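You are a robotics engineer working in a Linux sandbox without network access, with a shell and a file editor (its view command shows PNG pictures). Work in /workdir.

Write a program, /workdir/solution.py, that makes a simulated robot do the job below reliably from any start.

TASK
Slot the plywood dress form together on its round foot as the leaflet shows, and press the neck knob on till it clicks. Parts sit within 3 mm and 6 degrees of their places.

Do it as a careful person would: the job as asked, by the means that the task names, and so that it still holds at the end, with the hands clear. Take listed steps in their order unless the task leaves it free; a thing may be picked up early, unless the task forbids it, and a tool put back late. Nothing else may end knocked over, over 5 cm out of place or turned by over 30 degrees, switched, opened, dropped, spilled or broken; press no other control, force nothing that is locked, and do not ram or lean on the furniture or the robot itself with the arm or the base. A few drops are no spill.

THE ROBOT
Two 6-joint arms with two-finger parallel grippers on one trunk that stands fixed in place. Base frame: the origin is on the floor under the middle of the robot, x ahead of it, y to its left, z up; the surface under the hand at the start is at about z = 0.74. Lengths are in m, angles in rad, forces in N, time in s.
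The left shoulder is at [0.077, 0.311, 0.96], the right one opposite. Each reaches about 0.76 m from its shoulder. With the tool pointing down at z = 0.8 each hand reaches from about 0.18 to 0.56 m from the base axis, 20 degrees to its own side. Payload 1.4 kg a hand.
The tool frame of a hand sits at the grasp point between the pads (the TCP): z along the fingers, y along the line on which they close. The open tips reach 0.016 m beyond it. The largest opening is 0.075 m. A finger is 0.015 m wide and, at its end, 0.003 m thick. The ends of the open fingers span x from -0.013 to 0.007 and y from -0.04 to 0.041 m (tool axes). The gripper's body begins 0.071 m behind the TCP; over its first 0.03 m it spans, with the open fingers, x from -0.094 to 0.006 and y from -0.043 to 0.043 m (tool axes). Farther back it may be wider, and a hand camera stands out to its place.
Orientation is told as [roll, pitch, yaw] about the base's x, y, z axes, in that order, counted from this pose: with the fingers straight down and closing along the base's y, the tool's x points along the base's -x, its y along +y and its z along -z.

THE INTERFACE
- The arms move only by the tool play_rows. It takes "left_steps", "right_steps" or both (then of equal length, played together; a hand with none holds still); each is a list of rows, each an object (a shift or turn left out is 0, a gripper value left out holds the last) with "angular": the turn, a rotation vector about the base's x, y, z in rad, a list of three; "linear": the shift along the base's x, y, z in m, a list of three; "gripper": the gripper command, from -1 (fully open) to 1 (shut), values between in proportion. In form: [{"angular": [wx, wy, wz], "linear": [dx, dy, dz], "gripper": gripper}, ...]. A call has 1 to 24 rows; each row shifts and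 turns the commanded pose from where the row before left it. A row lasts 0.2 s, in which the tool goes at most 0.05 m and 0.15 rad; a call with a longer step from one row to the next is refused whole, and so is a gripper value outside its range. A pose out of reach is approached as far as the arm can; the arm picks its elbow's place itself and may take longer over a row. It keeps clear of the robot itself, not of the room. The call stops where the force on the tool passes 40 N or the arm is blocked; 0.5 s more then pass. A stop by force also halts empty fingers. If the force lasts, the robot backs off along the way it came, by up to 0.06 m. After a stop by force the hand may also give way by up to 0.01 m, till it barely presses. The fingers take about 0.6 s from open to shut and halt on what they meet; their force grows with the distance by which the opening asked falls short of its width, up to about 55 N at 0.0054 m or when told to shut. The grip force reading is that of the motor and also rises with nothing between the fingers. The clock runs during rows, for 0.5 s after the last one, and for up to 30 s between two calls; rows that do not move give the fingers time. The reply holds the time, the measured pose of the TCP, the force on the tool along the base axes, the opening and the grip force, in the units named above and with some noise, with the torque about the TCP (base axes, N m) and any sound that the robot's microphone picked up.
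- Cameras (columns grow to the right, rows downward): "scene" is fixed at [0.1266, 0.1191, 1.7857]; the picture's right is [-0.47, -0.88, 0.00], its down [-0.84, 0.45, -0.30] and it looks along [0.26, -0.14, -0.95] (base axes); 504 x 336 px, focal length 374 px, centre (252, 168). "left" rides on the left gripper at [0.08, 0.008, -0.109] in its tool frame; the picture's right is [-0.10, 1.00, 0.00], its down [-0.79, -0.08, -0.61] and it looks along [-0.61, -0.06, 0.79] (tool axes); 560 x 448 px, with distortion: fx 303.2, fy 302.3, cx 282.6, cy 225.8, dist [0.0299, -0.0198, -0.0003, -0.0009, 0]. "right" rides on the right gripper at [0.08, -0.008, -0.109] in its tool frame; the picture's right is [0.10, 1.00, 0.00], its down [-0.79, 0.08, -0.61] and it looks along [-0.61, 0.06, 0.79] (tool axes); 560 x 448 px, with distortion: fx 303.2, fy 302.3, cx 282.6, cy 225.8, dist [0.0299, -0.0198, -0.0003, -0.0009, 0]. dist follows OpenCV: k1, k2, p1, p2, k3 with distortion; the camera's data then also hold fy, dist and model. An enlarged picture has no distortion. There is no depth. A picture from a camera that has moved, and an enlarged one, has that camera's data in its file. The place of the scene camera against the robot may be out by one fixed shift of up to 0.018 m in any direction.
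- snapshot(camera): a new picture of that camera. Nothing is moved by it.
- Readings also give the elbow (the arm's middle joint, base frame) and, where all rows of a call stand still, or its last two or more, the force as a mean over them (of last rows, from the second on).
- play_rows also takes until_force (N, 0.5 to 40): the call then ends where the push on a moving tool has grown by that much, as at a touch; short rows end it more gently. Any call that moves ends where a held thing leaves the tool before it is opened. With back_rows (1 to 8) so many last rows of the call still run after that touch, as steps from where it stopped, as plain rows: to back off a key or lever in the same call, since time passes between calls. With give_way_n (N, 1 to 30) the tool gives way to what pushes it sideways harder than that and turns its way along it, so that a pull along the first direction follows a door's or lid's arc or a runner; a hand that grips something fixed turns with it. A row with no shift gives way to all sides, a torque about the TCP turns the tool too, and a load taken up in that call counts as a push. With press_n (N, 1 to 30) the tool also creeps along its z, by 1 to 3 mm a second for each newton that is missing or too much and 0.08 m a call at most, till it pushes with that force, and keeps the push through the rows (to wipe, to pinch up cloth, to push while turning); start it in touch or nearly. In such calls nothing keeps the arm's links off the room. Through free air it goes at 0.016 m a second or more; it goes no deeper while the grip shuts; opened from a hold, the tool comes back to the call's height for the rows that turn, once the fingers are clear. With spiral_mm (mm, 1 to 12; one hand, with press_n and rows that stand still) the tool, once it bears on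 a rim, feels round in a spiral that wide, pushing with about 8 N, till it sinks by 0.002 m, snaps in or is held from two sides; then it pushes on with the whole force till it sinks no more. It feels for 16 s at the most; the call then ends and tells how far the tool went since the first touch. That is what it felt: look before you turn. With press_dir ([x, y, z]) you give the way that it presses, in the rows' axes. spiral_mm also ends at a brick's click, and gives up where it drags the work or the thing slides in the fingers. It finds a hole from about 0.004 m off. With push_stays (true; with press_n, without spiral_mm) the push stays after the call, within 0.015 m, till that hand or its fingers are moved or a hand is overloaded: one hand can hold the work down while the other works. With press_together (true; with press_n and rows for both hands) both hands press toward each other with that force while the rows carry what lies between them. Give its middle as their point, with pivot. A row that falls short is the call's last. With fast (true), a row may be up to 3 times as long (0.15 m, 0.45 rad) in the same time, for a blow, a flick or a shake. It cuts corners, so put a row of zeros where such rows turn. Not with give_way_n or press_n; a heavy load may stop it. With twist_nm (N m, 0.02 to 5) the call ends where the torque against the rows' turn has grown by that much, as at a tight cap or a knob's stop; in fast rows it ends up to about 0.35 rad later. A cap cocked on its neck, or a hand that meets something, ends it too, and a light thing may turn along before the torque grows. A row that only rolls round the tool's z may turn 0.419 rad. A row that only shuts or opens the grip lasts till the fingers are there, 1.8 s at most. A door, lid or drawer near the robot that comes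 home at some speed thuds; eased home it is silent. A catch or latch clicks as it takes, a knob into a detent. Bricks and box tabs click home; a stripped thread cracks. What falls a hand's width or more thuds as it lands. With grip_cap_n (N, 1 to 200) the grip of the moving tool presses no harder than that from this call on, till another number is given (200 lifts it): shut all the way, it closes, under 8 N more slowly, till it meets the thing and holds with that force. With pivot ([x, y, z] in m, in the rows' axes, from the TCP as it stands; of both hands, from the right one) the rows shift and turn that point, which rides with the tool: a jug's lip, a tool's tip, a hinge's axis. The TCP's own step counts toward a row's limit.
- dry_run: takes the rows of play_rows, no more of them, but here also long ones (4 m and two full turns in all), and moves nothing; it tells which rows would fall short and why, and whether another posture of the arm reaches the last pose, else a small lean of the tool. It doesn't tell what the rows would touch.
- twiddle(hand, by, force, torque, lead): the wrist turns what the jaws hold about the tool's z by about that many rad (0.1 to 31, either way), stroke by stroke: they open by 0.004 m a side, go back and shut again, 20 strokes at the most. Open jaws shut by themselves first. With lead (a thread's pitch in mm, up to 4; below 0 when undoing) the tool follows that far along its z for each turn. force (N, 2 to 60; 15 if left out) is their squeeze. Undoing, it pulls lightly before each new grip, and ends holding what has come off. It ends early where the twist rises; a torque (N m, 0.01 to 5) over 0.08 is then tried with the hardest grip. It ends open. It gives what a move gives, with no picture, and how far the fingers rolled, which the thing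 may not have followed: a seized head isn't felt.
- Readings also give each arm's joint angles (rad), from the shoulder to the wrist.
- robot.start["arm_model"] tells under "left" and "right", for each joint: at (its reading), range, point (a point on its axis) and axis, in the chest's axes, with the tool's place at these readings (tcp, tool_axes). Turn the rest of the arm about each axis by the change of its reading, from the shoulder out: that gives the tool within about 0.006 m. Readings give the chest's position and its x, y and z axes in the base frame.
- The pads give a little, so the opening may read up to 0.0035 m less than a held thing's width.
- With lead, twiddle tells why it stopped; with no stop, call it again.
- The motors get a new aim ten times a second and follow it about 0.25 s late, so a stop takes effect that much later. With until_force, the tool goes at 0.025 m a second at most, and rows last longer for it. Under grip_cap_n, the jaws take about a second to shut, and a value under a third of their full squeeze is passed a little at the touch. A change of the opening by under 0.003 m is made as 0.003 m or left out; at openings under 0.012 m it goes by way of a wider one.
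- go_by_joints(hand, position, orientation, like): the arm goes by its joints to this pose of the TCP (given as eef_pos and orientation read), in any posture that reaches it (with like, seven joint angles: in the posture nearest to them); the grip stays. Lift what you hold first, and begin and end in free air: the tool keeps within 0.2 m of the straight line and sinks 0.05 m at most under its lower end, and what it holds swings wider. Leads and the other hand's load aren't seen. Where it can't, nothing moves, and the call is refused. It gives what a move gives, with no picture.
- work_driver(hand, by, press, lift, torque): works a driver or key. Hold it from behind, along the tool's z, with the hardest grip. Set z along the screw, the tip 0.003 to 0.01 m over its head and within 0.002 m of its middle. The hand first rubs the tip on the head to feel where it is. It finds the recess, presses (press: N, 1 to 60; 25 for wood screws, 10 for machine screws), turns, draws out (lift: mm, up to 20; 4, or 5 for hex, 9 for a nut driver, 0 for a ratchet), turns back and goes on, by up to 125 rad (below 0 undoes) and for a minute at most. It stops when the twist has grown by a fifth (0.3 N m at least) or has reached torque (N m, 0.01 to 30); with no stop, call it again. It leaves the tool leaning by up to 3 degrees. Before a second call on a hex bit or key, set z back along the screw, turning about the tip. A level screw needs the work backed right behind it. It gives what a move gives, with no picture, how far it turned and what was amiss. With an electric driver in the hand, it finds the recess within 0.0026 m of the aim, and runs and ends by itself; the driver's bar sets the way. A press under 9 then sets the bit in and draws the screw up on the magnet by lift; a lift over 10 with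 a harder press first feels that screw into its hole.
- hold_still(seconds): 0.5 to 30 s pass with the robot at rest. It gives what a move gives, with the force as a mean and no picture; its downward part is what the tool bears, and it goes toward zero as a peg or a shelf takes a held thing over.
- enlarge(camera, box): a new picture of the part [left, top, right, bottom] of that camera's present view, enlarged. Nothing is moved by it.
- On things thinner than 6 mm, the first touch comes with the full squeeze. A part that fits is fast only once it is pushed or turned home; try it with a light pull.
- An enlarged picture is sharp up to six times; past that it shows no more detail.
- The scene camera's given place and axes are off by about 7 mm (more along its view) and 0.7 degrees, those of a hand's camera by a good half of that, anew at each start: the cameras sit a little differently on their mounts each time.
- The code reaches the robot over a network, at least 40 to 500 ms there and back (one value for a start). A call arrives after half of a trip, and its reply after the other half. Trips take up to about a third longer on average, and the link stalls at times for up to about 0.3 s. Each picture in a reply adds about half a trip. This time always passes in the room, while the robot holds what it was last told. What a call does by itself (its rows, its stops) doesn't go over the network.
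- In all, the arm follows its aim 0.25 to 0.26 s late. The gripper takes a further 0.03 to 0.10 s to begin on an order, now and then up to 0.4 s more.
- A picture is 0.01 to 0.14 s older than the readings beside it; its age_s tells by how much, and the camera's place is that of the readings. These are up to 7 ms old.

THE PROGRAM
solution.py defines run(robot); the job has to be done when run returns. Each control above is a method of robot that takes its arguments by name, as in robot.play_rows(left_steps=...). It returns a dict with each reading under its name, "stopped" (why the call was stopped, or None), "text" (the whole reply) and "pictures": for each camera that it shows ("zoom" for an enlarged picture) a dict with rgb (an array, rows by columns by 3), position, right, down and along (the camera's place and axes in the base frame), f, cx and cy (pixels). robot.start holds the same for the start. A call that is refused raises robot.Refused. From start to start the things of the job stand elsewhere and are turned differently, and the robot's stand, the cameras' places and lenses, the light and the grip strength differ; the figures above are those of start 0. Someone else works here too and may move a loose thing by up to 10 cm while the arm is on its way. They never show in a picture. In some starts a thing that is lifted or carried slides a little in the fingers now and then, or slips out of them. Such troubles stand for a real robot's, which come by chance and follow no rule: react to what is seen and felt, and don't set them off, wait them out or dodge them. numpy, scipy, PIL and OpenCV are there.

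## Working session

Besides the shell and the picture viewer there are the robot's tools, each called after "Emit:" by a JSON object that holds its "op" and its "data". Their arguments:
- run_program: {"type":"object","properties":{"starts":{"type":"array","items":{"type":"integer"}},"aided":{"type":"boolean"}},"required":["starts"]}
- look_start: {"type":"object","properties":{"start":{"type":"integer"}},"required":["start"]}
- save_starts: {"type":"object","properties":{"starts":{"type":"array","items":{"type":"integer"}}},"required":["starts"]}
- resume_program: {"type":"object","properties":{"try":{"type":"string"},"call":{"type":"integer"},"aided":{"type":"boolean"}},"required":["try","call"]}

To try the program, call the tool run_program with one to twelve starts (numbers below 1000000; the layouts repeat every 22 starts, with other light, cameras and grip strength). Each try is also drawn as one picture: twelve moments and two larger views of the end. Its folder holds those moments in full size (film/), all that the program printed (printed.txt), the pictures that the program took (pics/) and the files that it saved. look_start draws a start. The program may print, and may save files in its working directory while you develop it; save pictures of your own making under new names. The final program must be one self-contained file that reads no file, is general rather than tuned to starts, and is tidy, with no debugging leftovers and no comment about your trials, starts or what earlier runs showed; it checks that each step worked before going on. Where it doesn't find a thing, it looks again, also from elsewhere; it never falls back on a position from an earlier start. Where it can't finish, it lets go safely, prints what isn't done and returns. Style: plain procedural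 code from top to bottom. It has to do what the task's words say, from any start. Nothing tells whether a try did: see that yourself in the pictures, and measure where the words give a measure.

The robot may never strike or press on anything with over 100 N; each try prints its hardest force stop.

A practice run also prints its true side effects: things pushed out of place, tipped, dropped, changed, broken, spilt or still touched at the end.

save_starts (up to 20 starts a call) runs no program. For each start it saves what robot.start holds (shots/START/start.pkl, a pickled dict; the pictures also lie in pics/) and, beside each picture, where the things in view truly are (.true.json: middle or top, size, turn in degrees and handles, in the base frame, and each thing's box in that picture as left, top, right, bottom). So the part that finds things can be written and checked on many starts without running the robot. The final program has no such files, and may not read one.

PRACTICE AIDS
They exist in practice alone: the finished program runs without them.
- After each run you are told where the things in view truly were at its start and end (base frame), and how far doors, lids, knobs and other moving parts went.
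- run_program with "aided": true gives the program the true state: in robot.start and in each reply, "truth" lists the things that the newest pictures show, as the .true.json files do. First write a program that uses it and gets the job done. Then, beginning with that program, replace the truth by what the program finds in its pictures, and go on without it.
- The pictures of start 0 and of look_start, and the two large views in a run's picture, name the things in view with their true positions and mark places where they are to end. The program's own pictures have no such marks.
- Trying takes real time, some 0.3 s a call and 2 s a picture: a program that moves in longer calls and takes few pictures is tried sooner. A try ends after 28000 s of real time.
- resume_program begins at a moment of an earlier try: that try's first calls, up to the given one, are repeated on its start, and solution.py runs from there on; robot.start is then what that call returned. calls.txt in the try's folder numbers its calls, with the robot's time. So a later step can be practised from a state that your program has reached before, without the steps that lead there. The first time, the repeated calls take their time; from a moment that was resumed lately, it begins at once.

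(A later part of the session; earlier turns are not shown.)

View /tmp/m1.png

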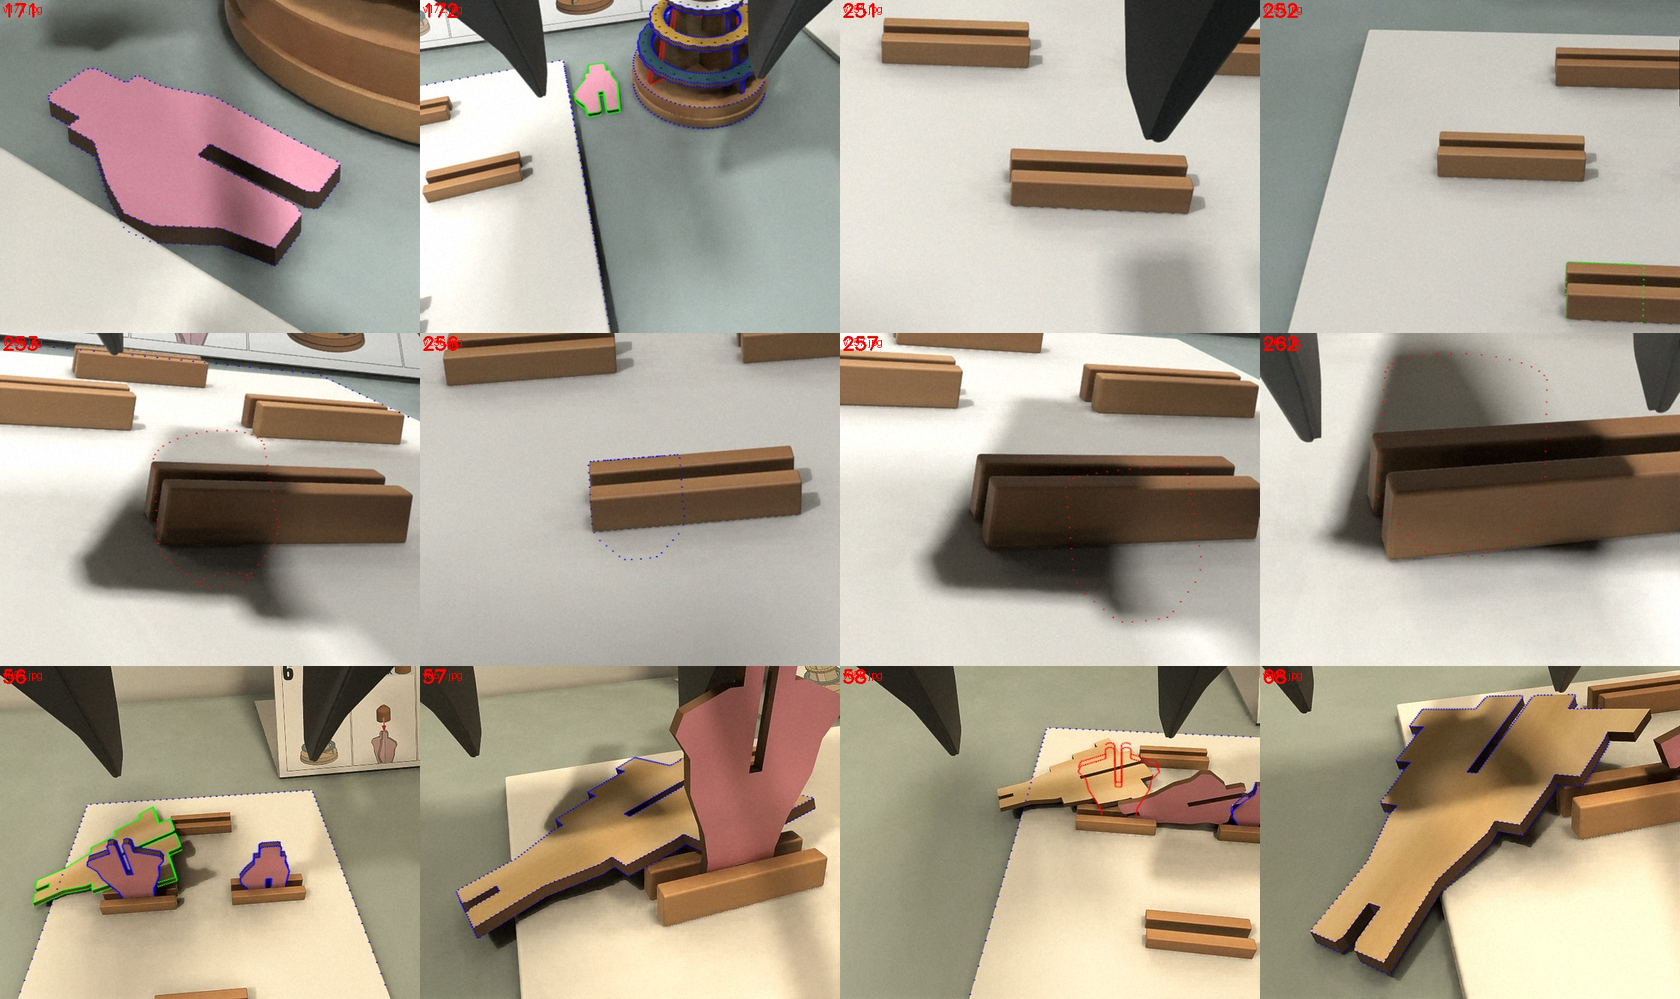

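```bash
cd /workdir/dev; ls; wc -l src/*.py src_035/*.py; cat build.sh; cat ed.py; diff -r src_035 src | head -300
```

```text
ba.py
base.py
build.sh
c1.py
cal0.pkl
cal5.pkl
cal8.pkl
core.py
d1.py
d2.py
ed.py
est0.py
f1.py
f2.py
f3.py
f4.py
g1.py
g2.py
g3.py
geo.py
h1.py
h2.py
h3.py
h4.py
h5.py
h6.py
hooks.py
hoopstats.py
hue.py
k0.py
k1.py
k2.py
k3.py
k4.py
kin.py
kinlib.py
lead.py
lg.sh
mont.py
o0.txt
o1.py
o5.txt
o8.txt
off.py
ov0.py
p5.pkl
rect.py
rect0.py
refind.py
shapes0.py
show.py
slides.py
src
src_019
src_026
src_033
src_035
standtest.py
t1.py
t10.py
t11.py
t12.py
t2.py
t3.py
t4.py
t5.py
t6.py
t7.py
t8.py
t9.py
w5.pkl
yaws.py
    94 src/a_geometry.py
   149 src/b_shapes.py
   107 src/c_arm.py
   168 src/d_world.py
   302 src/e_vision.py
   243 src/f_motion.py
   264 src/g_finding.py
   184 src/h_grips.py
   256 src/i_handling.py
   177 src/j_task.py
    94 src_035/a_geometry.py
   149 src_035/b_shapes.py
   107 src_035/c_arm.py
   168 src_035/d_world.py
   302 src_035/e_vision.py
   243 src_035/f_motion.py
   255 src_035/g_finding.py
   172 src_035/h_grips.py
   208 src_035/i_handling.py
   179 src_035/j_task.py
  3821 total
#!/bin/bash
# build.sh [test file | final]
cd /workdir/dev
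cat src/*.py > core.py
if [ "$1" = final ]; then cp core.py ../solution.py; else cat core.py hooks.py $1 > ../solution.py; fi
python3 -c "import ast;ast.parse(open('/workdir/solution.py').read())"
def sub(p,*pairs):
    p='/workdir/dev/'+(p if '.' in p else __import__('glob').glob('/workdir/dev/src/'+p+'_*')[0][13:])
    s=open(p).read()
    for a,b in pairs:
        if isinstance(a,tuple): a=s[s.index(a[0]):s.index(a[1],s.index(a[0])+1) if a[1] else len(s)]
        assert a in s,(p,a); s=s.replace(a,b)
    open(p,'w').write(s)
diff -r src_035/g_finding.py src/g_finding.py
31,48c31,34
< def guesses_on_table(world, view, name, disorder=0):
<     """For each way of lying, the place in the view where colour and outline fit best; the best ones first."""
<     into, colour = inverse(where(world, view['camera'])), likeness(view, SHAPES[name]['colour'])
<     step, found = max(0.0025, radius_of(name) / 10), []
<     grid = np.mgrid[0.26:0.71:step, -0.6:0.6:step, 0:1].reshape(3, -1).T
<     for other in things(world):
<         distance = np.linalg.norm((grid - middle(world, other))[:, :2], axis=1)
<         if other in BOARDS.get(name, ()):
<             grid = grid[distance < 0.13]
<         elif other != name and other not in BOARDS:
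<             grid = grid[distance > 0.4 * radius_of(other)]
<     spots = apply(into, grid + Z * (TABLE + 0.014))
<     reach = 2 * int(0.5 * radius_of(name) * view['f'] / np.median(np.abs(spots[:, 2]))) + 9
<     coloured = look_up(cv2.dilate(colour, np.ones((reach, reach))), project(view, spots)) > 0.6
<     grid = grid[in_picture(view, spots, -20) & coloured]
<     if name == 'knob':
<         grid = grid[in_sight(view, apply(into, grid + Z * (TABLE + 0.018)), screens(world, view['camera'], name))]
<     for axes, floor, lean, rise, racked in rests(name, disorder) if len(grid) else ():
---
> def best_places(view, into, name, ways, grid, step):
>     """For each way of lying, the place over the table where colour and outline fit best; the best ones first."""
>     colour, found = likeness(view, SHAPES[name]['colour']), []
>     for axes, floor, lean, rise, racked in ways if len(grid) else ():
67c53,72
< def guesses_on_form(world, name):
---
> def guesses_on_table(world, view, name, disorder=0):
>     """Likely poses of a thing on the table, each with its leeway."""
>     into, step = inverse(where(world, view['camera'])), max(0.0025, radius_of(name) / 10)
>     grid = np.mgrid[0.26:0.71:step, -0.6:0.6:step, 0:1].reshape(3, -1).T
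>     for other in things(world):
>         distance = np.linalg.norm((grid - middle(world, other))[:, :2], axis=1)
>         if other in BOARDS.get(name, ()):
>             grid = grid[distance < 0.13]
>         elif other != name and other not in BOARDS:
>             grid = grid[distance > 0.4 * radius_of(other)]
>     spots = apply(into, grid + Z * (TABLE + 0.014))
>     reach = 2 * int(0.5 * radius_of(name) * view['f'] / np.median(np.abs(spots[:, 2]))) + 9
>     colour = cv2.dilate(likeness(view, SHAPES[name]['colour']), np.ones((reach, reach)))
>     grid = grid[in_picture(view, spots, -20) & (look_up(colour, project(view, spots)) > 0.6)]
>     if name == 'knob':
>         grid = grid[in_sight(view, apply(into, grid + Z * (TABLE + 0.018)), screens(world, view['camera'], name))]
>     return best_places(view, into, name, rests(name, disorder), grid, step)
> 
> 
> def guesses_on_form(world, view, name):
70,72c75,81
<     slants = [np.eye(3)] + [turn(Z, angle) @ turn(X, 22) for angle in range(0, 360, 60) if name in HOOPS]
<     return [(seat @ pose(slant, Z * height), 2 + 5 * (height > 0), 2 + 6 * (height > 0), False)
<             for seat in seats for slant in slants for height in np.arange(0, hover_of(name), 0.015)]
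---
>     guesses = [(shifted(seat, Z * height), 2 + 5 * (height > 0), 2 + 6 * (height > 0), False)
>                for seat in seats for height in np.arange(0, hover_of(name), 0.015)]
>     if name in HOOPS:
>         grid = np.mgrid[-0.04:0.04:0.004, -0.04:0.04:0.004, 0.02:0.12:0.004].reshape(3, -1).T
>         into, axis = inverse(where(world, view['camera'])), seats[0][:3, 3] * [1, 1, 0]
>         guesses += best_places(view, into, name, rests(name, 2), grid + axis, 0.004)[:16]
>     return guesses
213c222
<             if find_in(world, view, name, guesses_on_form(world, name), 0.35, 0.7):
---
>             if find_in(world, view, name, guesses_on_form(world, view, name), 0.35, 0.7):
diff -r src_035/h_grips.py src/h_grips.py
20c20
< SPARE_HOLDS = {'short skirt': ((6, 44), (93, 32)), 'tall skirt': ((6, 44), (68, 58)),
---
> SPARE_HOLDS = {'short skirt': ((3, 44), (89, 38)), 'tall skirt': ((3, 44), (66, 58)),
67c67,70
<     """Poses of the tool in a part's frame, by pitch and side; the fingers close across the part's axis."""
---
>     """Poses of the tool in a part's frame, by pitch and side; the fingers close across the part's axis.
> 
>     Flatter fingers take the short skirt lower, so that they still meet the straight stretch of its edges.
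>     """
69,70c72,74
<     return {(pitch, side): grip_at(np.array([side, 0, height]) * MM, tool_axes(90, pitch))
<             for pitch in pitches for side in {radius, -radius}}
---
>     heights = np.interp(list(pitches), (45, 90, 135), (height, height - 6 * (name == 'short skirt'), height))
>     return {(pitch, side): grip_at((X * side + Z * level) * MM, tool_axes(90, pitch))
>             for pitch, level in zip(pitches, heights) for side in {radius, -radius}}
106c110
<     The fingers must pass between the blocks under a hoop; only upright ones hold a flat skirt by its slanted edges.
---
>     The fingers must pass between the blocks under a hoop.
111d114
<     flattest = -0.95 if name == 'short skirt' and abs(poses[0][2, 1]) > 0.98 else 0.3
116c119
<                      if (T @ G)[2, 2] < flattest and abs((T @ G)[2, 1]) < 0.5 and arm_joints(hand, T @ G)[1] > -0.01]
---
>                      if (T @ G)[2, 2] < 0.3 and abs((T @ G)[2, 1]) < 0.5 and arm_joints(hand, T @ G)[1] > -0.01]
126a130,138
> 
> 
> def ways_to_move(world, name, T):
>     """By width, hand and grip, all ways of picking up a part that lies at this pose, the spare grips marked down."""
>     found = {(HOLDS[name][2], *way): each for way, each in ways_to_take(world, name, range(-145, 146, 5), T).items()}
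>     for width, choice in spare_grips(name).items() if name in PANELS else ():
>         ways = ways_to_hold(world, name, [T], choice, open_for(width), 0.04)
>         found.update({(width, *way): (mark - 0.4, tool) for way, (mark, tool) in ways.items()})
>     return found
diff -r src_035/i_handling.py src/i_handling.py
149a150,197
> def ways_to_touch(world, name):
>     """For each hand, poses in which the shut fingertips rest on the broadest place of a fallen panel."""
>     T, points, tips = where(world, name), SHAPES[name]['skin'][:, :3], gripper_balls(0)[:, :3]
>     broadest = points[np.argmin(outline_distance(SHAPES[name]['solids'][0], points @ UPRIGHT))]
>     spot = apply(T, broadest * [1, 0, 1]) + Z * 2 * MM
>     for hand in HANDS:
>         for axes in (tool_axes(azimuth(hand, spot) + aside, pitch) for aside in (-30, 0, 30) for pitch in (5, 20, 35)):
>             yield hand, pose(axes, spot - axes @ tips[np.argmin(tips @ axes[2])] * [1, 0, 1])
> 
> 
> def best_drag(world, name):
>     """The hand, its pose and the shift by which a fallen panel is best dragged to where a grip reaches it."""
>     T, balls, options = where(world, name), gripper_balls(0), []
>     outline = np.c_[thinned(SHAPES[name]['edges'], 60)[:, :3], np.zeros(60)]
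>     around, touches = {hand: surroundings(world, hand, [name]) for hand in HANDS}, list(ways_to_touch(world, name))
>     for shift in np.c_[np.r_[circle(0.045, 12), circle(0.09, 12)], np.zeros(24)]:
>         stages = np.linspace(0 * shift, shift, 4)
>         marks = [min(ease(world, hand, around[hand], balls, shifted(tool, stage), 0.04) for stage in stages)
>                  for hand, tool in touches]
>         hand, tool = touches[np.argmax(marks)]
>         if max(marks) > 0.3 and shift[0] < 0.03:
>             room = min(clearance(around[hand], outline, shifted(T, stage + Z * 0.004)) for stage in stages[1:])
>             gain = max((mark for mark, _ in ways_to_move(world, name, shifted(T, shift)).values()), default=-0.5)
>             options.append((gain - 4 * shift[0] + 300 * min(room, 0) + whim(world) * RANDOM.random(), hand, tool, shift))
>     if not options:
>         raise Setback(f'there is no way to take the {name}')
>     return max(options, key=lambda option: option[0])[1:]
> 
> 
> def drag(world, name):
>     """Press the shut fingertips on a fallen panel that no grip reaches, and drag it to where one does."""
>     hand, tool, shift = best_drag(world, name)
>     start = middle(world, name)
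>     travel(world, hand, shifted(tool, Z * 0.04))
>     if name not in look(world, hand, [name]):
>         raise Setback(f'the {name} is not where it was')
>     tool = shifted(tool, middle(world, name) - start)
>     set_fingers(world, hand, 0)
>     nudge(world, hand, tool)
>     readings = [joints_for(world, hand, shifted(tool, stage))[0] for stage in np.linspace(0 * shift, shift, 6)]
>     aims = [arm_chain(hand, joints + 4 * pressing(hand, joints))[2] for joints in readings]
>     play(world, hand, follow([world['aim'][hand], *aims], 0.006))
>     slacken(world, hand)
>     rise(world, hand, 0.05)
>     world['local'][name] = shifted(where(world, name), shift)
>     forget(world, name)
> 
> 
diff -r src_035/j_task.py src/j_task.py
5,9c5,7
<     usual = HOLDS[name][2]
<     taking = {(usual, *way): found for way, found in ways_to_take(world, name, range(-145, 146, 5)).items()}
<     for width, choice in spare_grips(name).items() if name in PANELS else ():
<         ways = ways_to_hold(world, name, [where(world, name)], choice, open_for(width), 0.04)
<         taking.update({(width, *way): (mark - 0.4, tool) for way, (mark, tool) in ways.items()})
---
>     taking = ways_to_move(world, name, where(world, name))
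>     if not taking and name in PANELS and name not in world['racked']:
>         return drag(world, name)
```

```bash
cd /workdir/dev; cat src/h_grips.py src/i_handling.py
```

```text
# ---------------------------------------------------------------- seats and grips

# In the leaflet's order: what each part sits on, how high and turned how far, and the heights above
# that seat at which it is lined up anew because another pair of edges is about to meet.
SEATS = {
    'short skirt': ('foot', -12, 0, (16, 6, 0)),
    'tall skirt': ('short skirt', 0, 90, (106, 85, 61, 38, 16, 0)),
    'large hoop': ('tall skirt', 28, 0, (103, 28, 9, 0)),
    'middle hoop': ('tall skirt', 54, 0, (77, 26, 9, 0)),
    'small hoop': ('tall skirt', 78, 0, (53, 24, 9, 0)),
    'wide bodice': ('tall skirt', 102, 90, (28, 16, 0)),
    'narrow bodice': ('wide bodice', 24, 90, (68, 44, 28, 0)),
    'knob': ('wide bodice', 76, 0, (16, 2)),
}
# The point between the pads as its distance from the part's axis and its height, and the width there.
HOLDS = {'short skirt': (0, 68, 58), 'tall skirt': (0, 117, 26), 'wide bodice': (0, 86.5, 16),
         'narrow bodice': (0, 63, 16), 'large hoop': (47.8, 3, 12), 'middle hoop': (36.8, 3, 12),
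         'small hoop': (0, 3, 64), 'knob': (0, 11, 26)}
# Further heights and widths at which a panel can be taken out of an awkward place.
SPARE_HOLDS = {'short skirt': ((3, 44), (89, 38)), 'tall skirt': ((3, 44), (66, 58)),
               'wide bodice': ((8, 25), (51, 43)), 'narrow bodice': ((3, 27), (48, 24))}
HOVER = 0.010
PITCHES = range(-100, 101, 5)


def symmetry(name):
    """The least turn about its own axis that leaves a part as good as it was."""
    return 180 if name in PANELS else 90 if name == 'foot' else 0.01


def variants(name, T):
    step = max(symmetry(name), 10)
    return [T @ pose(turn(Z, angle)) for angle in np.arange(0, 360, step)]


def nearest_variant(name, T, near):
    """The pose T turned about its axis, as far as the part's symmetry allows, toward another."""
    R = T[:3, :3].T @ near[:3, :3]
    angle = np.degrees(np.arctan2(R[1, 0] - R[0, 1], R[0, 0] + R[1, 1]))
    return T @ pose(turn(Z, angle - wrapped(angle, symmetry(name))))


def seat_of(world, name):
    base, height, angle, _ = SEATS[name]
    below = where(world, base) if base == 'foot' or base in world['seated'] else seat_of(world, base)
    seat = below @ pose(turn(Z, angle), Z * height * MM)
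    return nearest_variant('foot', seat, where(world, name)) if base == 'foot' and name in things(world) else seat


def seats_for(world, name):
    return variants('foot' if SEATS[name][0] == 'foot' else name, seat_of(world, name))


def hover_of(name):
    return SEATS[name][3][0] * MM + HOVER


def open_for(width):
    return min(WIDEST, (width + 22) * MM)


def grip_at(point, axes):
    return pose(axes, point - axes @ PAD)


def grips(name, pitches):
    """Poses of the tool in a part's frame, by pitch and side; the fingers close across the part's axis.

    Flatter fingers take the short skirt lower, so that they still meet the straight stretch of its edges.
    """
    radius, height, _ = HOLDS[name]
    heights = np.interp(list(pitches), (45, 90, 135), (height, height - 6 * (name == 'short skirt'), height))
    return {(pitch, side): grip_at((X * side + Z * level) * MM, tool_axes(90, pitch))
            for pitch, level in zip(pitches, heights) for side in {radius, -radius}}


def spare_grips(name):
    """For each width, grips that only serve to move a panel: across it at other heights, and on its faces."""
    slants = [(pitch, side) for pitch in range(-180, 180, 10) for side in (1, -1)]
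    points, found = SHAPES[name]['edges'][:, :3] - middle_of(name), {4: {}}
    for height, width in SPARE_HOLDS[name]:
        found[width] = {(pitch, side): grip_at(Z * height * MM, tool_axes(90 * side, pitch)) for pitch, side in slants}
    for pitch, side in slants:
        axes = tool_axes(90 + 90 * side, pitch)
        entry = (points @ axes[:, 2])[np.abs(points @ axes[:, 0]) < 0.006].min()
        found[4][pitch, side] = grip_at(middle_of(name) + axes[:, 2] * (entry + 0.009), axes)
    return found


def off_the_floor(name, T, G, balls):
    """The tool's pose for a grip on a part, raised till the fingertips just reach the floor if the part lies on one."""
    floor = apply(T, SHAPES[name]['edges'][:, :3])[:, 2].min()
    depth = floor - apply(T @ G, balls[balls[:, 2] > 0, :3])[:, 2].min()
    return shifted(T @ G, Z * np.clip(depth, 0, 7 * MM) * (floor < TABLE + 0.012))


def ease(world, hand, around, balls, T, lift):
    """From 0 to 1, how well a hand can be at this pose and on the way straight up from it."""
    margin = min(joints_for(world, hand, shifted(T, Z * height))[1] for height in (0, lift))
    if margin < 0.004:
        return 0
    gap = min(clearance(around, balls, shifted(T, Z * height)) for height in (0.005, 0.015, 0.03, lift))
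    reach, room = np.tanh(margin / 0.02), np.tanh(max(gap, 0) / 0.004)
    return 0.8 * min(reach, room) + 0.2 * reach * room


def ways_to_hold(world, name, poses, choice, opening, lift, hands=HANDS):
    """For each hand and grip, the easiest way of holding the part at one of these poses: its ease and the tool's pose.

    The fingers must pass between the blocks under a hoop.
    """
    ways, balls = {}, gripper_balls(opening)
    on_blocks = name in HOOPS and name not in world['last_seen'] and abs(poses[0][2, 3] - TABLE - 0.017) < 0.005
    blocks = wrapped(heading_of(where(world, 'hoop board')[:3, 0]), 90) if 'hoop board' in things(world) else 0
    for hand in hands:
        around = surroundings(world, hand, [name])
        for key, G in choice.items():
            tools = [off_the_floor(name, T, G, balls) for T in poses
                     if (T @ G)[2, 2] < 0.3 and abs((T @ G)[2, 1]) < 0.5 and arm_joints(hand, T @ G)[1] > -0.01]
            tools = [T for T in tools if not on_blocks or abs(wrapped(heading_of(T[:3, 1]) - 90 - blocks, 180)) < 12]
            marks = [ease(world, hand, around, balls, T, lift) * (1 - abs(T[2, 1])) for T in tools]
            if max(marks, default=0) > 0.1:
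                ways[hand, key] = max(marks), tools[np.argmax(marks)]
    return ways


def ways_to_take(world, name, pitches, T=None):
    poses = variants(name, where(world, name) if T is None else T)
    return ways_to_hold(world, name, poses, grips(name, pitches), open_for(HOLDS[name][2]), 0.04)


def ways_to_move(world, name, T):
    """By width, hand and grip, all ways of picking up a part that lies at this pose, the spare grips marked down."""
    found = {(HOLDS[name][2], *way): each for way, each in ways_to_take(world, name, range(-145, 146, 5), T).items()}
    for width, choice in spare_grips(name).items() if name in PANELS else ():
        ways = ways_to_hold(world, name, [T], choice, open_for(width), 0.04)
        found.update({(width, *way): (mark - 0.4, tool) for way, (mark, tool) in ways.items()})
    return found


def ways_to_seat(world, name, seats, pitches, hands=HANDS):
    return ways_to_hold(world, name, seats, grips(name, pitches), (HOLDS[name][2] + 2) * MM, hover_of(name), hands)


def best_way(taking, seating, whim=0):
    """The way of taking a part that serves best at its seat too, and a mark from 0 to 1 for it."""
    marks = {way: (0.9 * min(taking[way][0], seating[way][0]) + 0.1 * max(taking[way][0], seating[way][0]))
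             / (1 + abs(way[1][0] - 42) / 80) for way in taking if way in seating}
    way = max(marks, key=lambda way: marks[way] + whim * RANDOM.random(), default=None)
    return way, marks.get(way, 0)


def whim(world):
    """How much chance has a say in a choice: the more, the oftener the present part has gone wrong."""
    return min(0.1 * world['setbacks'].count(len(world['seated'])), 0.4)


def built_up_to(world, name):
    """A copy of the world in which all parts before this one sit in their seats."""
    built = dict(world, local=dict(world['local']), parent=dict(world['parent']), seated=list(world['seated']))
    for each in list(SEATS)[len(world['seated']):list(SEATS).index(name)]:
        base, height, angle, _ = SEATS[each]
        built['local'][each], built['parent'][each] = pose(turn(Z, angle), Z * height * MM), base
        built['seated'].append(each)
    return built


def prospect(world, name, T, seating):
    """From 0 to 1, how well a part that lies at this pose can be taken and seated."""
    crowding = np.clip(np.linalg.norm((T - where(world, 'foot'))[:2, 3]) / 0.05 - 2, 0.2, 1)
    return crowding * best_way(ways_to_take(world, name, {key[0] for _, key in seating}, T), seating)[1]


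def askew(name, axes):
    """How many degrees a part with these axes is from lying so that it can be taken well."""
    tilt = np.degrees(np.arccos(np.clip(axes[2, 1 if name in PANELS else 2], -1, 1)))
    return min(tilt, abs(tilt - (90 if name == 'knob' else 180)))


def lying(name, axes, spot):
    """The pose of a part with these axes that lies on a spot."""
    return pose(axes, spot - axes @ middle_of(name) * [1, 1, 0] - Z * (SHAPES[name]['edges'][:, :3] @ axes[2]).min())


# ---------------------------------------------------------------- handling

def tool_for(world, hand, name, T):
    """The tool's pose that brings the part it holds to this pose."""
    return T @ inverse(relative(world, hand, name)[0])


def take(world, hand, name, tool, width):
    """Come down on a part under the hand's own camera and shut the fingers on it."""
    G = inverse(where(world, name)) @ tool
    set_fingers(world, hand, open_for(width))
    travel(world, hand, shifted(tool, Z * 0.04))
    for height in (0.02, 0):
        for _ in range(3):
            if name not in look(world, hand, [name], things(world) if height else ()):
                raise Setback(f'the {name} is not where it was')
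            goal = shifted(nearest_variant(name, where(world, name), tool @ inverse(G)) @ G, Z * height)
            if np.linalg.norm((goal - where(world, hand))[:2, 3]) < 0.004:
                break
            settle(world, hand, shifted(goal, Z * 0.02), 1.5)
        nudge(world, hand, goal)
    if name not in HOOPS and look(world, hand, [name]):
        goal = nearest_variant(name, where(world, name), tool @ inverse(G)) @ G
    settle(world, hand, goal, 1)
    world['width'], world['goes'] = width, 0
    if not max(1, width - 5) < set_fingers(world, hand, 0) / MM < width + 3:
        set_fingers(world, hand, open_for(width))
        raise Setback(f'the fingers did not close on the {name} as they should')


def lift_clear(world, hand, name, least):
    """Raise a held part by so much, or till it hovers if it is on the form."""
    _, height, aside, _ = misfit(world, name)
    rise(world, hand, max(least, (hover_of(name) - height * MM) * (aside < 30)))


def pick(world, hand, name, tool, width):
    """Take a part, lift it clear and see how it sits in the fingers."""
    take(world, hand, name, tool, width)
    attach(world, name, hand)
    world['P'] += 1.5 ** 2 * unrest(world, name)
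    world['racked'].discard(name)
    lift_clear(world, hand, name, 0.04)
    look(world, hand, [name])


def watch(world, hand, name):
    """Look at a part and the form beneath it with the other hand's camera and with the holder's."""
    above = min(where(world, name)[2, 3], seat_of(world, name)[2, 3] + SEATS[name][3][0] * MM) - 0.06
    sights = [look(world, each, [name, SEATS[name][0]], form(world), above) for each in (other_hand(hand), hand)]
    return any(name in seen and len(seen) > 1 for seen in sights)


def misfit(world, name):
    """A part's seat, its height above it and its distance from the seat's axis in mm, and the angle between them."""
    T = where(world, name)
    seat = nearest_variant(name, seat_of(world, name), T)
    offset = (inverse(seat) @ T)[:3, 3] / MM
    return seat, offset[2], np.hypot(*offset[:2]), apart(seat, T)[1]


def bring(world, hand, name, seat):
    """Carry a part to hover over its seat, and bring the other hand's camera to watch."""
    top = hover_of(name)
    travel(world, hand, tool_for(world, hand, name, shifted(seat, Z * top)))
    heading = heading_of(where(world, hand)[:3, 1]) - 90
    elevation = (25, 40, 15)[round(10 * whim(world)) % 3]
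    face_spot(world, other_hand(hand), seat[:3, 3] + Z * (top / 2 + 0.02), 0.27, elevation,
              [heading + 60 * HANDS[hand], heading + 120 * HANDS[hand]], top)


def lower(world, hand, name):
    """Lower a part into its seat stop by stop; push on where it rubs, draw back and line it up anew where it jams."""
    stops, level, goes, jams = SEATS[name][3], 0, 0, 0
    for _ in range(40):
        if not watch(world, hand, name):
            raise Setback(f'the {name} cannot be seen over the form')
        seat, height, aside, angle = misfit(world, name)
        arrived = not level or height < stops[level] + 2.5
        if arrived and level == len(stops) - 1:
            return
        goes += arrived
        lined_up = (level or goes > 1) and aside < 0.8 and angle < 0.8 or goes > (1 if level else 4)
        if arrived and lined_up:
            level, goes = level + 1, 0
        goal = tool_for(world, hand, name, seat @ pose(place=Z * (stops[level] - (level == len(stops) - 1)) * MM))
        if arrived and not lined_up:
            if lag(world, hand) > 8:
                slacken(world, hand)
            settle(world, hand, goal, 1 if level else 0.6, relative(world, hand, name)[0][:3, 3])
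        elif arrived or lag(world, hand) < 12:
            nudge(world, hand, goal, 0.005, 50)
        elif jams < 3:
            level, goes, jams = level - 1, 0, jams + 1
            slacken(world, hand)
            rise(world, hand, max(stops[level] - height, 5) * MM)
        else:
            break
    raise Setback(f'the {name} would not go into its seat')


def let_go(world, hand, name, parent, lift):
    if lag(world, hand) > 5:
        slacken(world, hand)
    attach(world, name, parent)
    set_fingers(world, hand, (world['width'] + (5 if HOLDS[name][0] else 14)) * MM)
    world['P'] += unrest(world, name)
    rise(world, hand, lift)


def ways_to_lay(world, hand, name, spot):
    """For each heading, the flattest pose in which a hand can easily put its part on a spot, and the tool's pose.

    A panel that is held by its faces is let lean, so that it falls flat.
    """
    G, around = relative(world, hand, name)[0], surroundings(world, hand)
    balls, lean = gripper_balls(open_for(world['width'])), turn(X, 25 if world['width'] < 5 else 0)
    for heading in range(-120, 121, 20):
        turned = [tool_axes(heading, pitch) @ lean @ G[:3, :3] for pitch in range(-45, 50, 3)]
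        for axes in sorted((R for R in turned if askew(name, R) < 75), key=lambda R: askew(name, R)):
            T = lying(name, axes, spot)
            tool = off_the_floor(name, T, inverse(G), balls)
            mark = ease(world, hand, around, balls, tool, 0.04)
            if mark > 0.6:
                yield mark, T, tool
                break


def set_down(world, hand, name):
    """Lay a part on a free spot, turned so that a new grip can bring it to its seat."""
    built, options = built_up_to(world, name), []
    seating = ways_to_seat(built, name, seats_for(built, name), PITCHES[1::2])
    for spot in free_spots(world, hand, radius_of(name))[:16:2]:
        for mark, T, tool in ways_to_lay(world, hand, name, spot):
            slant = askew(name, T)
            outlook = prospect(built, name, T, seating) if slant < 16 else 0
            options.append((outlook + mark / 5 - slant / 100 + whim(world) * RANDOM.random(), tool))
        if any(mark > 0.7 + whim(world) for mark, _ in options):
            break
    if not options:
        raise Setback(f'there is no way to lay the {name} down')
    tool = max(options, key=lambda option: option[0])[1]
    travel(world, hand, shifted(tool, Z * 0.03))
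    nudge(world, hand, shifted(tool, -Z * MM), 0.004, 25)
    let_go(world, hand, name, None, 0.06)
    forget(world, name)
    find(world, take_view(world, hand, star(world['last_seen'][name], radius_of(name) + 0.05)), name, 1)


def ways_to_touch(world, name):
    """For each hand, poses in which the shut fingertips rest on the broadest place of a fallen panel."""
    T, points, tips = where(world, name), SHAPES[name]['skin'][:, :3], gripper_balls(0)[:, :3]
    broadest = points[np.argmin(outline_distance(SHAPES[name]['solids'][0], points @ UPRIGHT))]
    spot = apply(T, broadest * [1, 0, 1]) + Z * 2 * MM
    for hand in HANDS:
        for axes in (tool_axes(azimuth(hand, spot) + aside, pitch) for aside in (-30, 0, 30) for pitch in (5, 20, 35)):
            yield hand, pose(axes, spot - axes @ tips[np.argmin(tips @ axes[2])] * [1, 0, 1])


def best_drag(world, name):
    """The hand, its pose and the shift by which a fallen panel is best dragged to where a grip reaches it."""
    T, balls, options = where(world, name), gripper_balls(0), []
    outline = np.c_[thinned(SHAPES[name]['edges'], 60)[:, :3], np.zeros(60)]
    around, touches = {hand: surroundings(world, hand, [name]) for hand in HANDS}, list(ways_to_touch(world, name))
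    for shift in np.c_[np.r_[circle(0.045, 12), circle(0.09, 12)], np.zeros(24)]:
        stages = np.linspace(0 * shift, shift, 4)
        marks = [min(ease(world, hand, around[hand], balls, shifted(tool, stage), 0.04) for stage in stages)
                 for hand, tool in touches]
        hand, tool = touches[np.argmax(marks)]
        if max(marks) > 0.3 and shift[0] < 0.03:
            room = min(clearance(around[hand], outline, shifted(T, stage + Z * 0.004)) for stage in stages[1:])
            gain = max((mark for mark, _ in ways_to_move(world, name, shifted(T, shift)).values()), default=-0.5)
            options.append((gain - 4 * shift[0] + 300 * min(room, 0) + whim(world) * RANDOM.random(), hand, tool, shift))
    if not options:
        raise Setback(f'there is no way to take the {name}')
    return max(options, key=lambda option: option[0])[1:]


def drag(world, name):
    """Press the shut fingertips on a fallen panel that no grip reaches, and drag it to where one does."""
    hand, tool, shift = best_drag(world, name)
    start = middle(world, name)
    travel(world, hand, shifted(tool, Z * 0.04))
    if name not in look(world, hand, [name]):
        raise Setback(f'the {name} is not where it was')
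    tool = shifted(tool, middle(world, name) - start)
    set_fingers(world, hand, 0)
    nudge(world, hand, tool)
    readings = [joints_for(world, hand, shifted(tool, stage))[0] for stage in np.linspace(0 * shift, shift, 6)]
    aims = [arm_chain(hand, joints + 4 * pressing(hand, joints))[2] for joints in readings]
    play(world, hand, follow([world['aim'][hand], *aims], 0.006))
    slacken(world, hand)
    rise(world, hand, 0.05)
    world['local'][name] = shifted(where(world, name), shift)
    forget(world, name)


def best_turn(world, handle):
    """The least turn of the form after which all further panels can be brought to it: angle, hand and tool's pose."""
    pitches, holding, options = range(20, 71, 10), ways_to_take(world, handle, range(30, 61, 10)), []
    anyhow = {(hand, (50, 0)): (1, None) for hand in HANDS}
    taking = {name: ways_to_take(world, name, pitches) or anyhow
              for name in PANELS if name in things(world) and name not in world['seated']}
    for angle in sorted(range(-48, 49, 4), key=abs):
        swing, worst = swivel(where(world, 'foot')[:3, 3], angle), 1
        for name, ways in taking.items():
            seats, hands = [swing @ T for T in seats_for(world, name)], {hand for hand, _ in ways}
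            worst = min(worst, best_way(ways, ways_to_seat(world, name, seats, pitches, hands))[1])
        turners = [(min(mark, 50 * joints_for(world, hand, shifted(swing @ T, Z * 0.04))[1]), hand, T)
                   for (hand, _), (mark, T) in holding.items()]
        mark, hand, tool = max(turners, key=lambda turner: turner[0], default=(-1, None, None))
        toll = 0.15 + abs(angle) / 300 + 0.25 * (abs(world['turned'] + angle) > 28)
        options.append((min(worst, 3 * mark) - toll if angle else worst, angle, hand, tool))
        if options[-1][0] > 0.55:
            break
    return max(options, key=lambda option: option[0])[1:]


def turn_form(world):
    """Turn the foot by its top panel, if the arms cannot serve it as it stands."""
    handle = [name for name in world['seated'] if name in PANELS][-1]
    angle, hand, tool = best_turn(world, handle)
    if not angle:
        return
    take(world, hand, handle, tool, HOLDS[handle][2])
    start, foot = where(world, hand), where(world, 'foot')
    swings = [swivel(foot[:3, 3], part) for part in np.linspace(0, angle, abs(angle) // 2 + 1)]
    play(world, hand, follow([aim_for(world, hand, swing @ start) for swing in swings], 0.01))
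    world['local']['foot'], world['turned'] = swings[-1] @ foot, world['turned'] + angle
    loosen(world, 'foot', (0, 0, 2, 2, 2, 0))
    let_go(world, hand, handle, SEATS[handle][0], 0.04)
    if handle not in look(world, hand, [handle, 'foot'], world['seated']):
        raise Setback('the form is not where it was turned to')
    go_home(world)


def press_knob(world):
    """Grip the knob where it rests on the neck and press it straight down, harder each time, till it clicks."""
    go_home(world)
    ways = ways_to_take(world, 'knob', range(20, 71, 5))
    if not ways:
        raise Setback('there is no grip for pressing the knob')
    hand, grip = max(ways, key=lambda way: ways[way][0] - way[1][0] / 80)
    take(world, hand, 'knob', ways[hand, grip][1], HOLDS['knob'][2])
    for force in (18, 23, 29):
        joints = arm_joints(hand, world['told'][hand])[0]
        aims = [arm_chain(hand, joints + pressing(hand, joints) * part)[2] for part in np.linspace(0, force, 12)]
        heard = str(play(world, hand, follow(aims + aims[::-1], 0.045)).get('heard'))
        if 'snap' in heard or 'click' in heard:
            world['clicked'] = True
            break
    let_go(world, hand, 'knob', SEATS['knob'][0], 0.04)
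    if not world['clicked']:
        raise Setback('the knob did not click')
```

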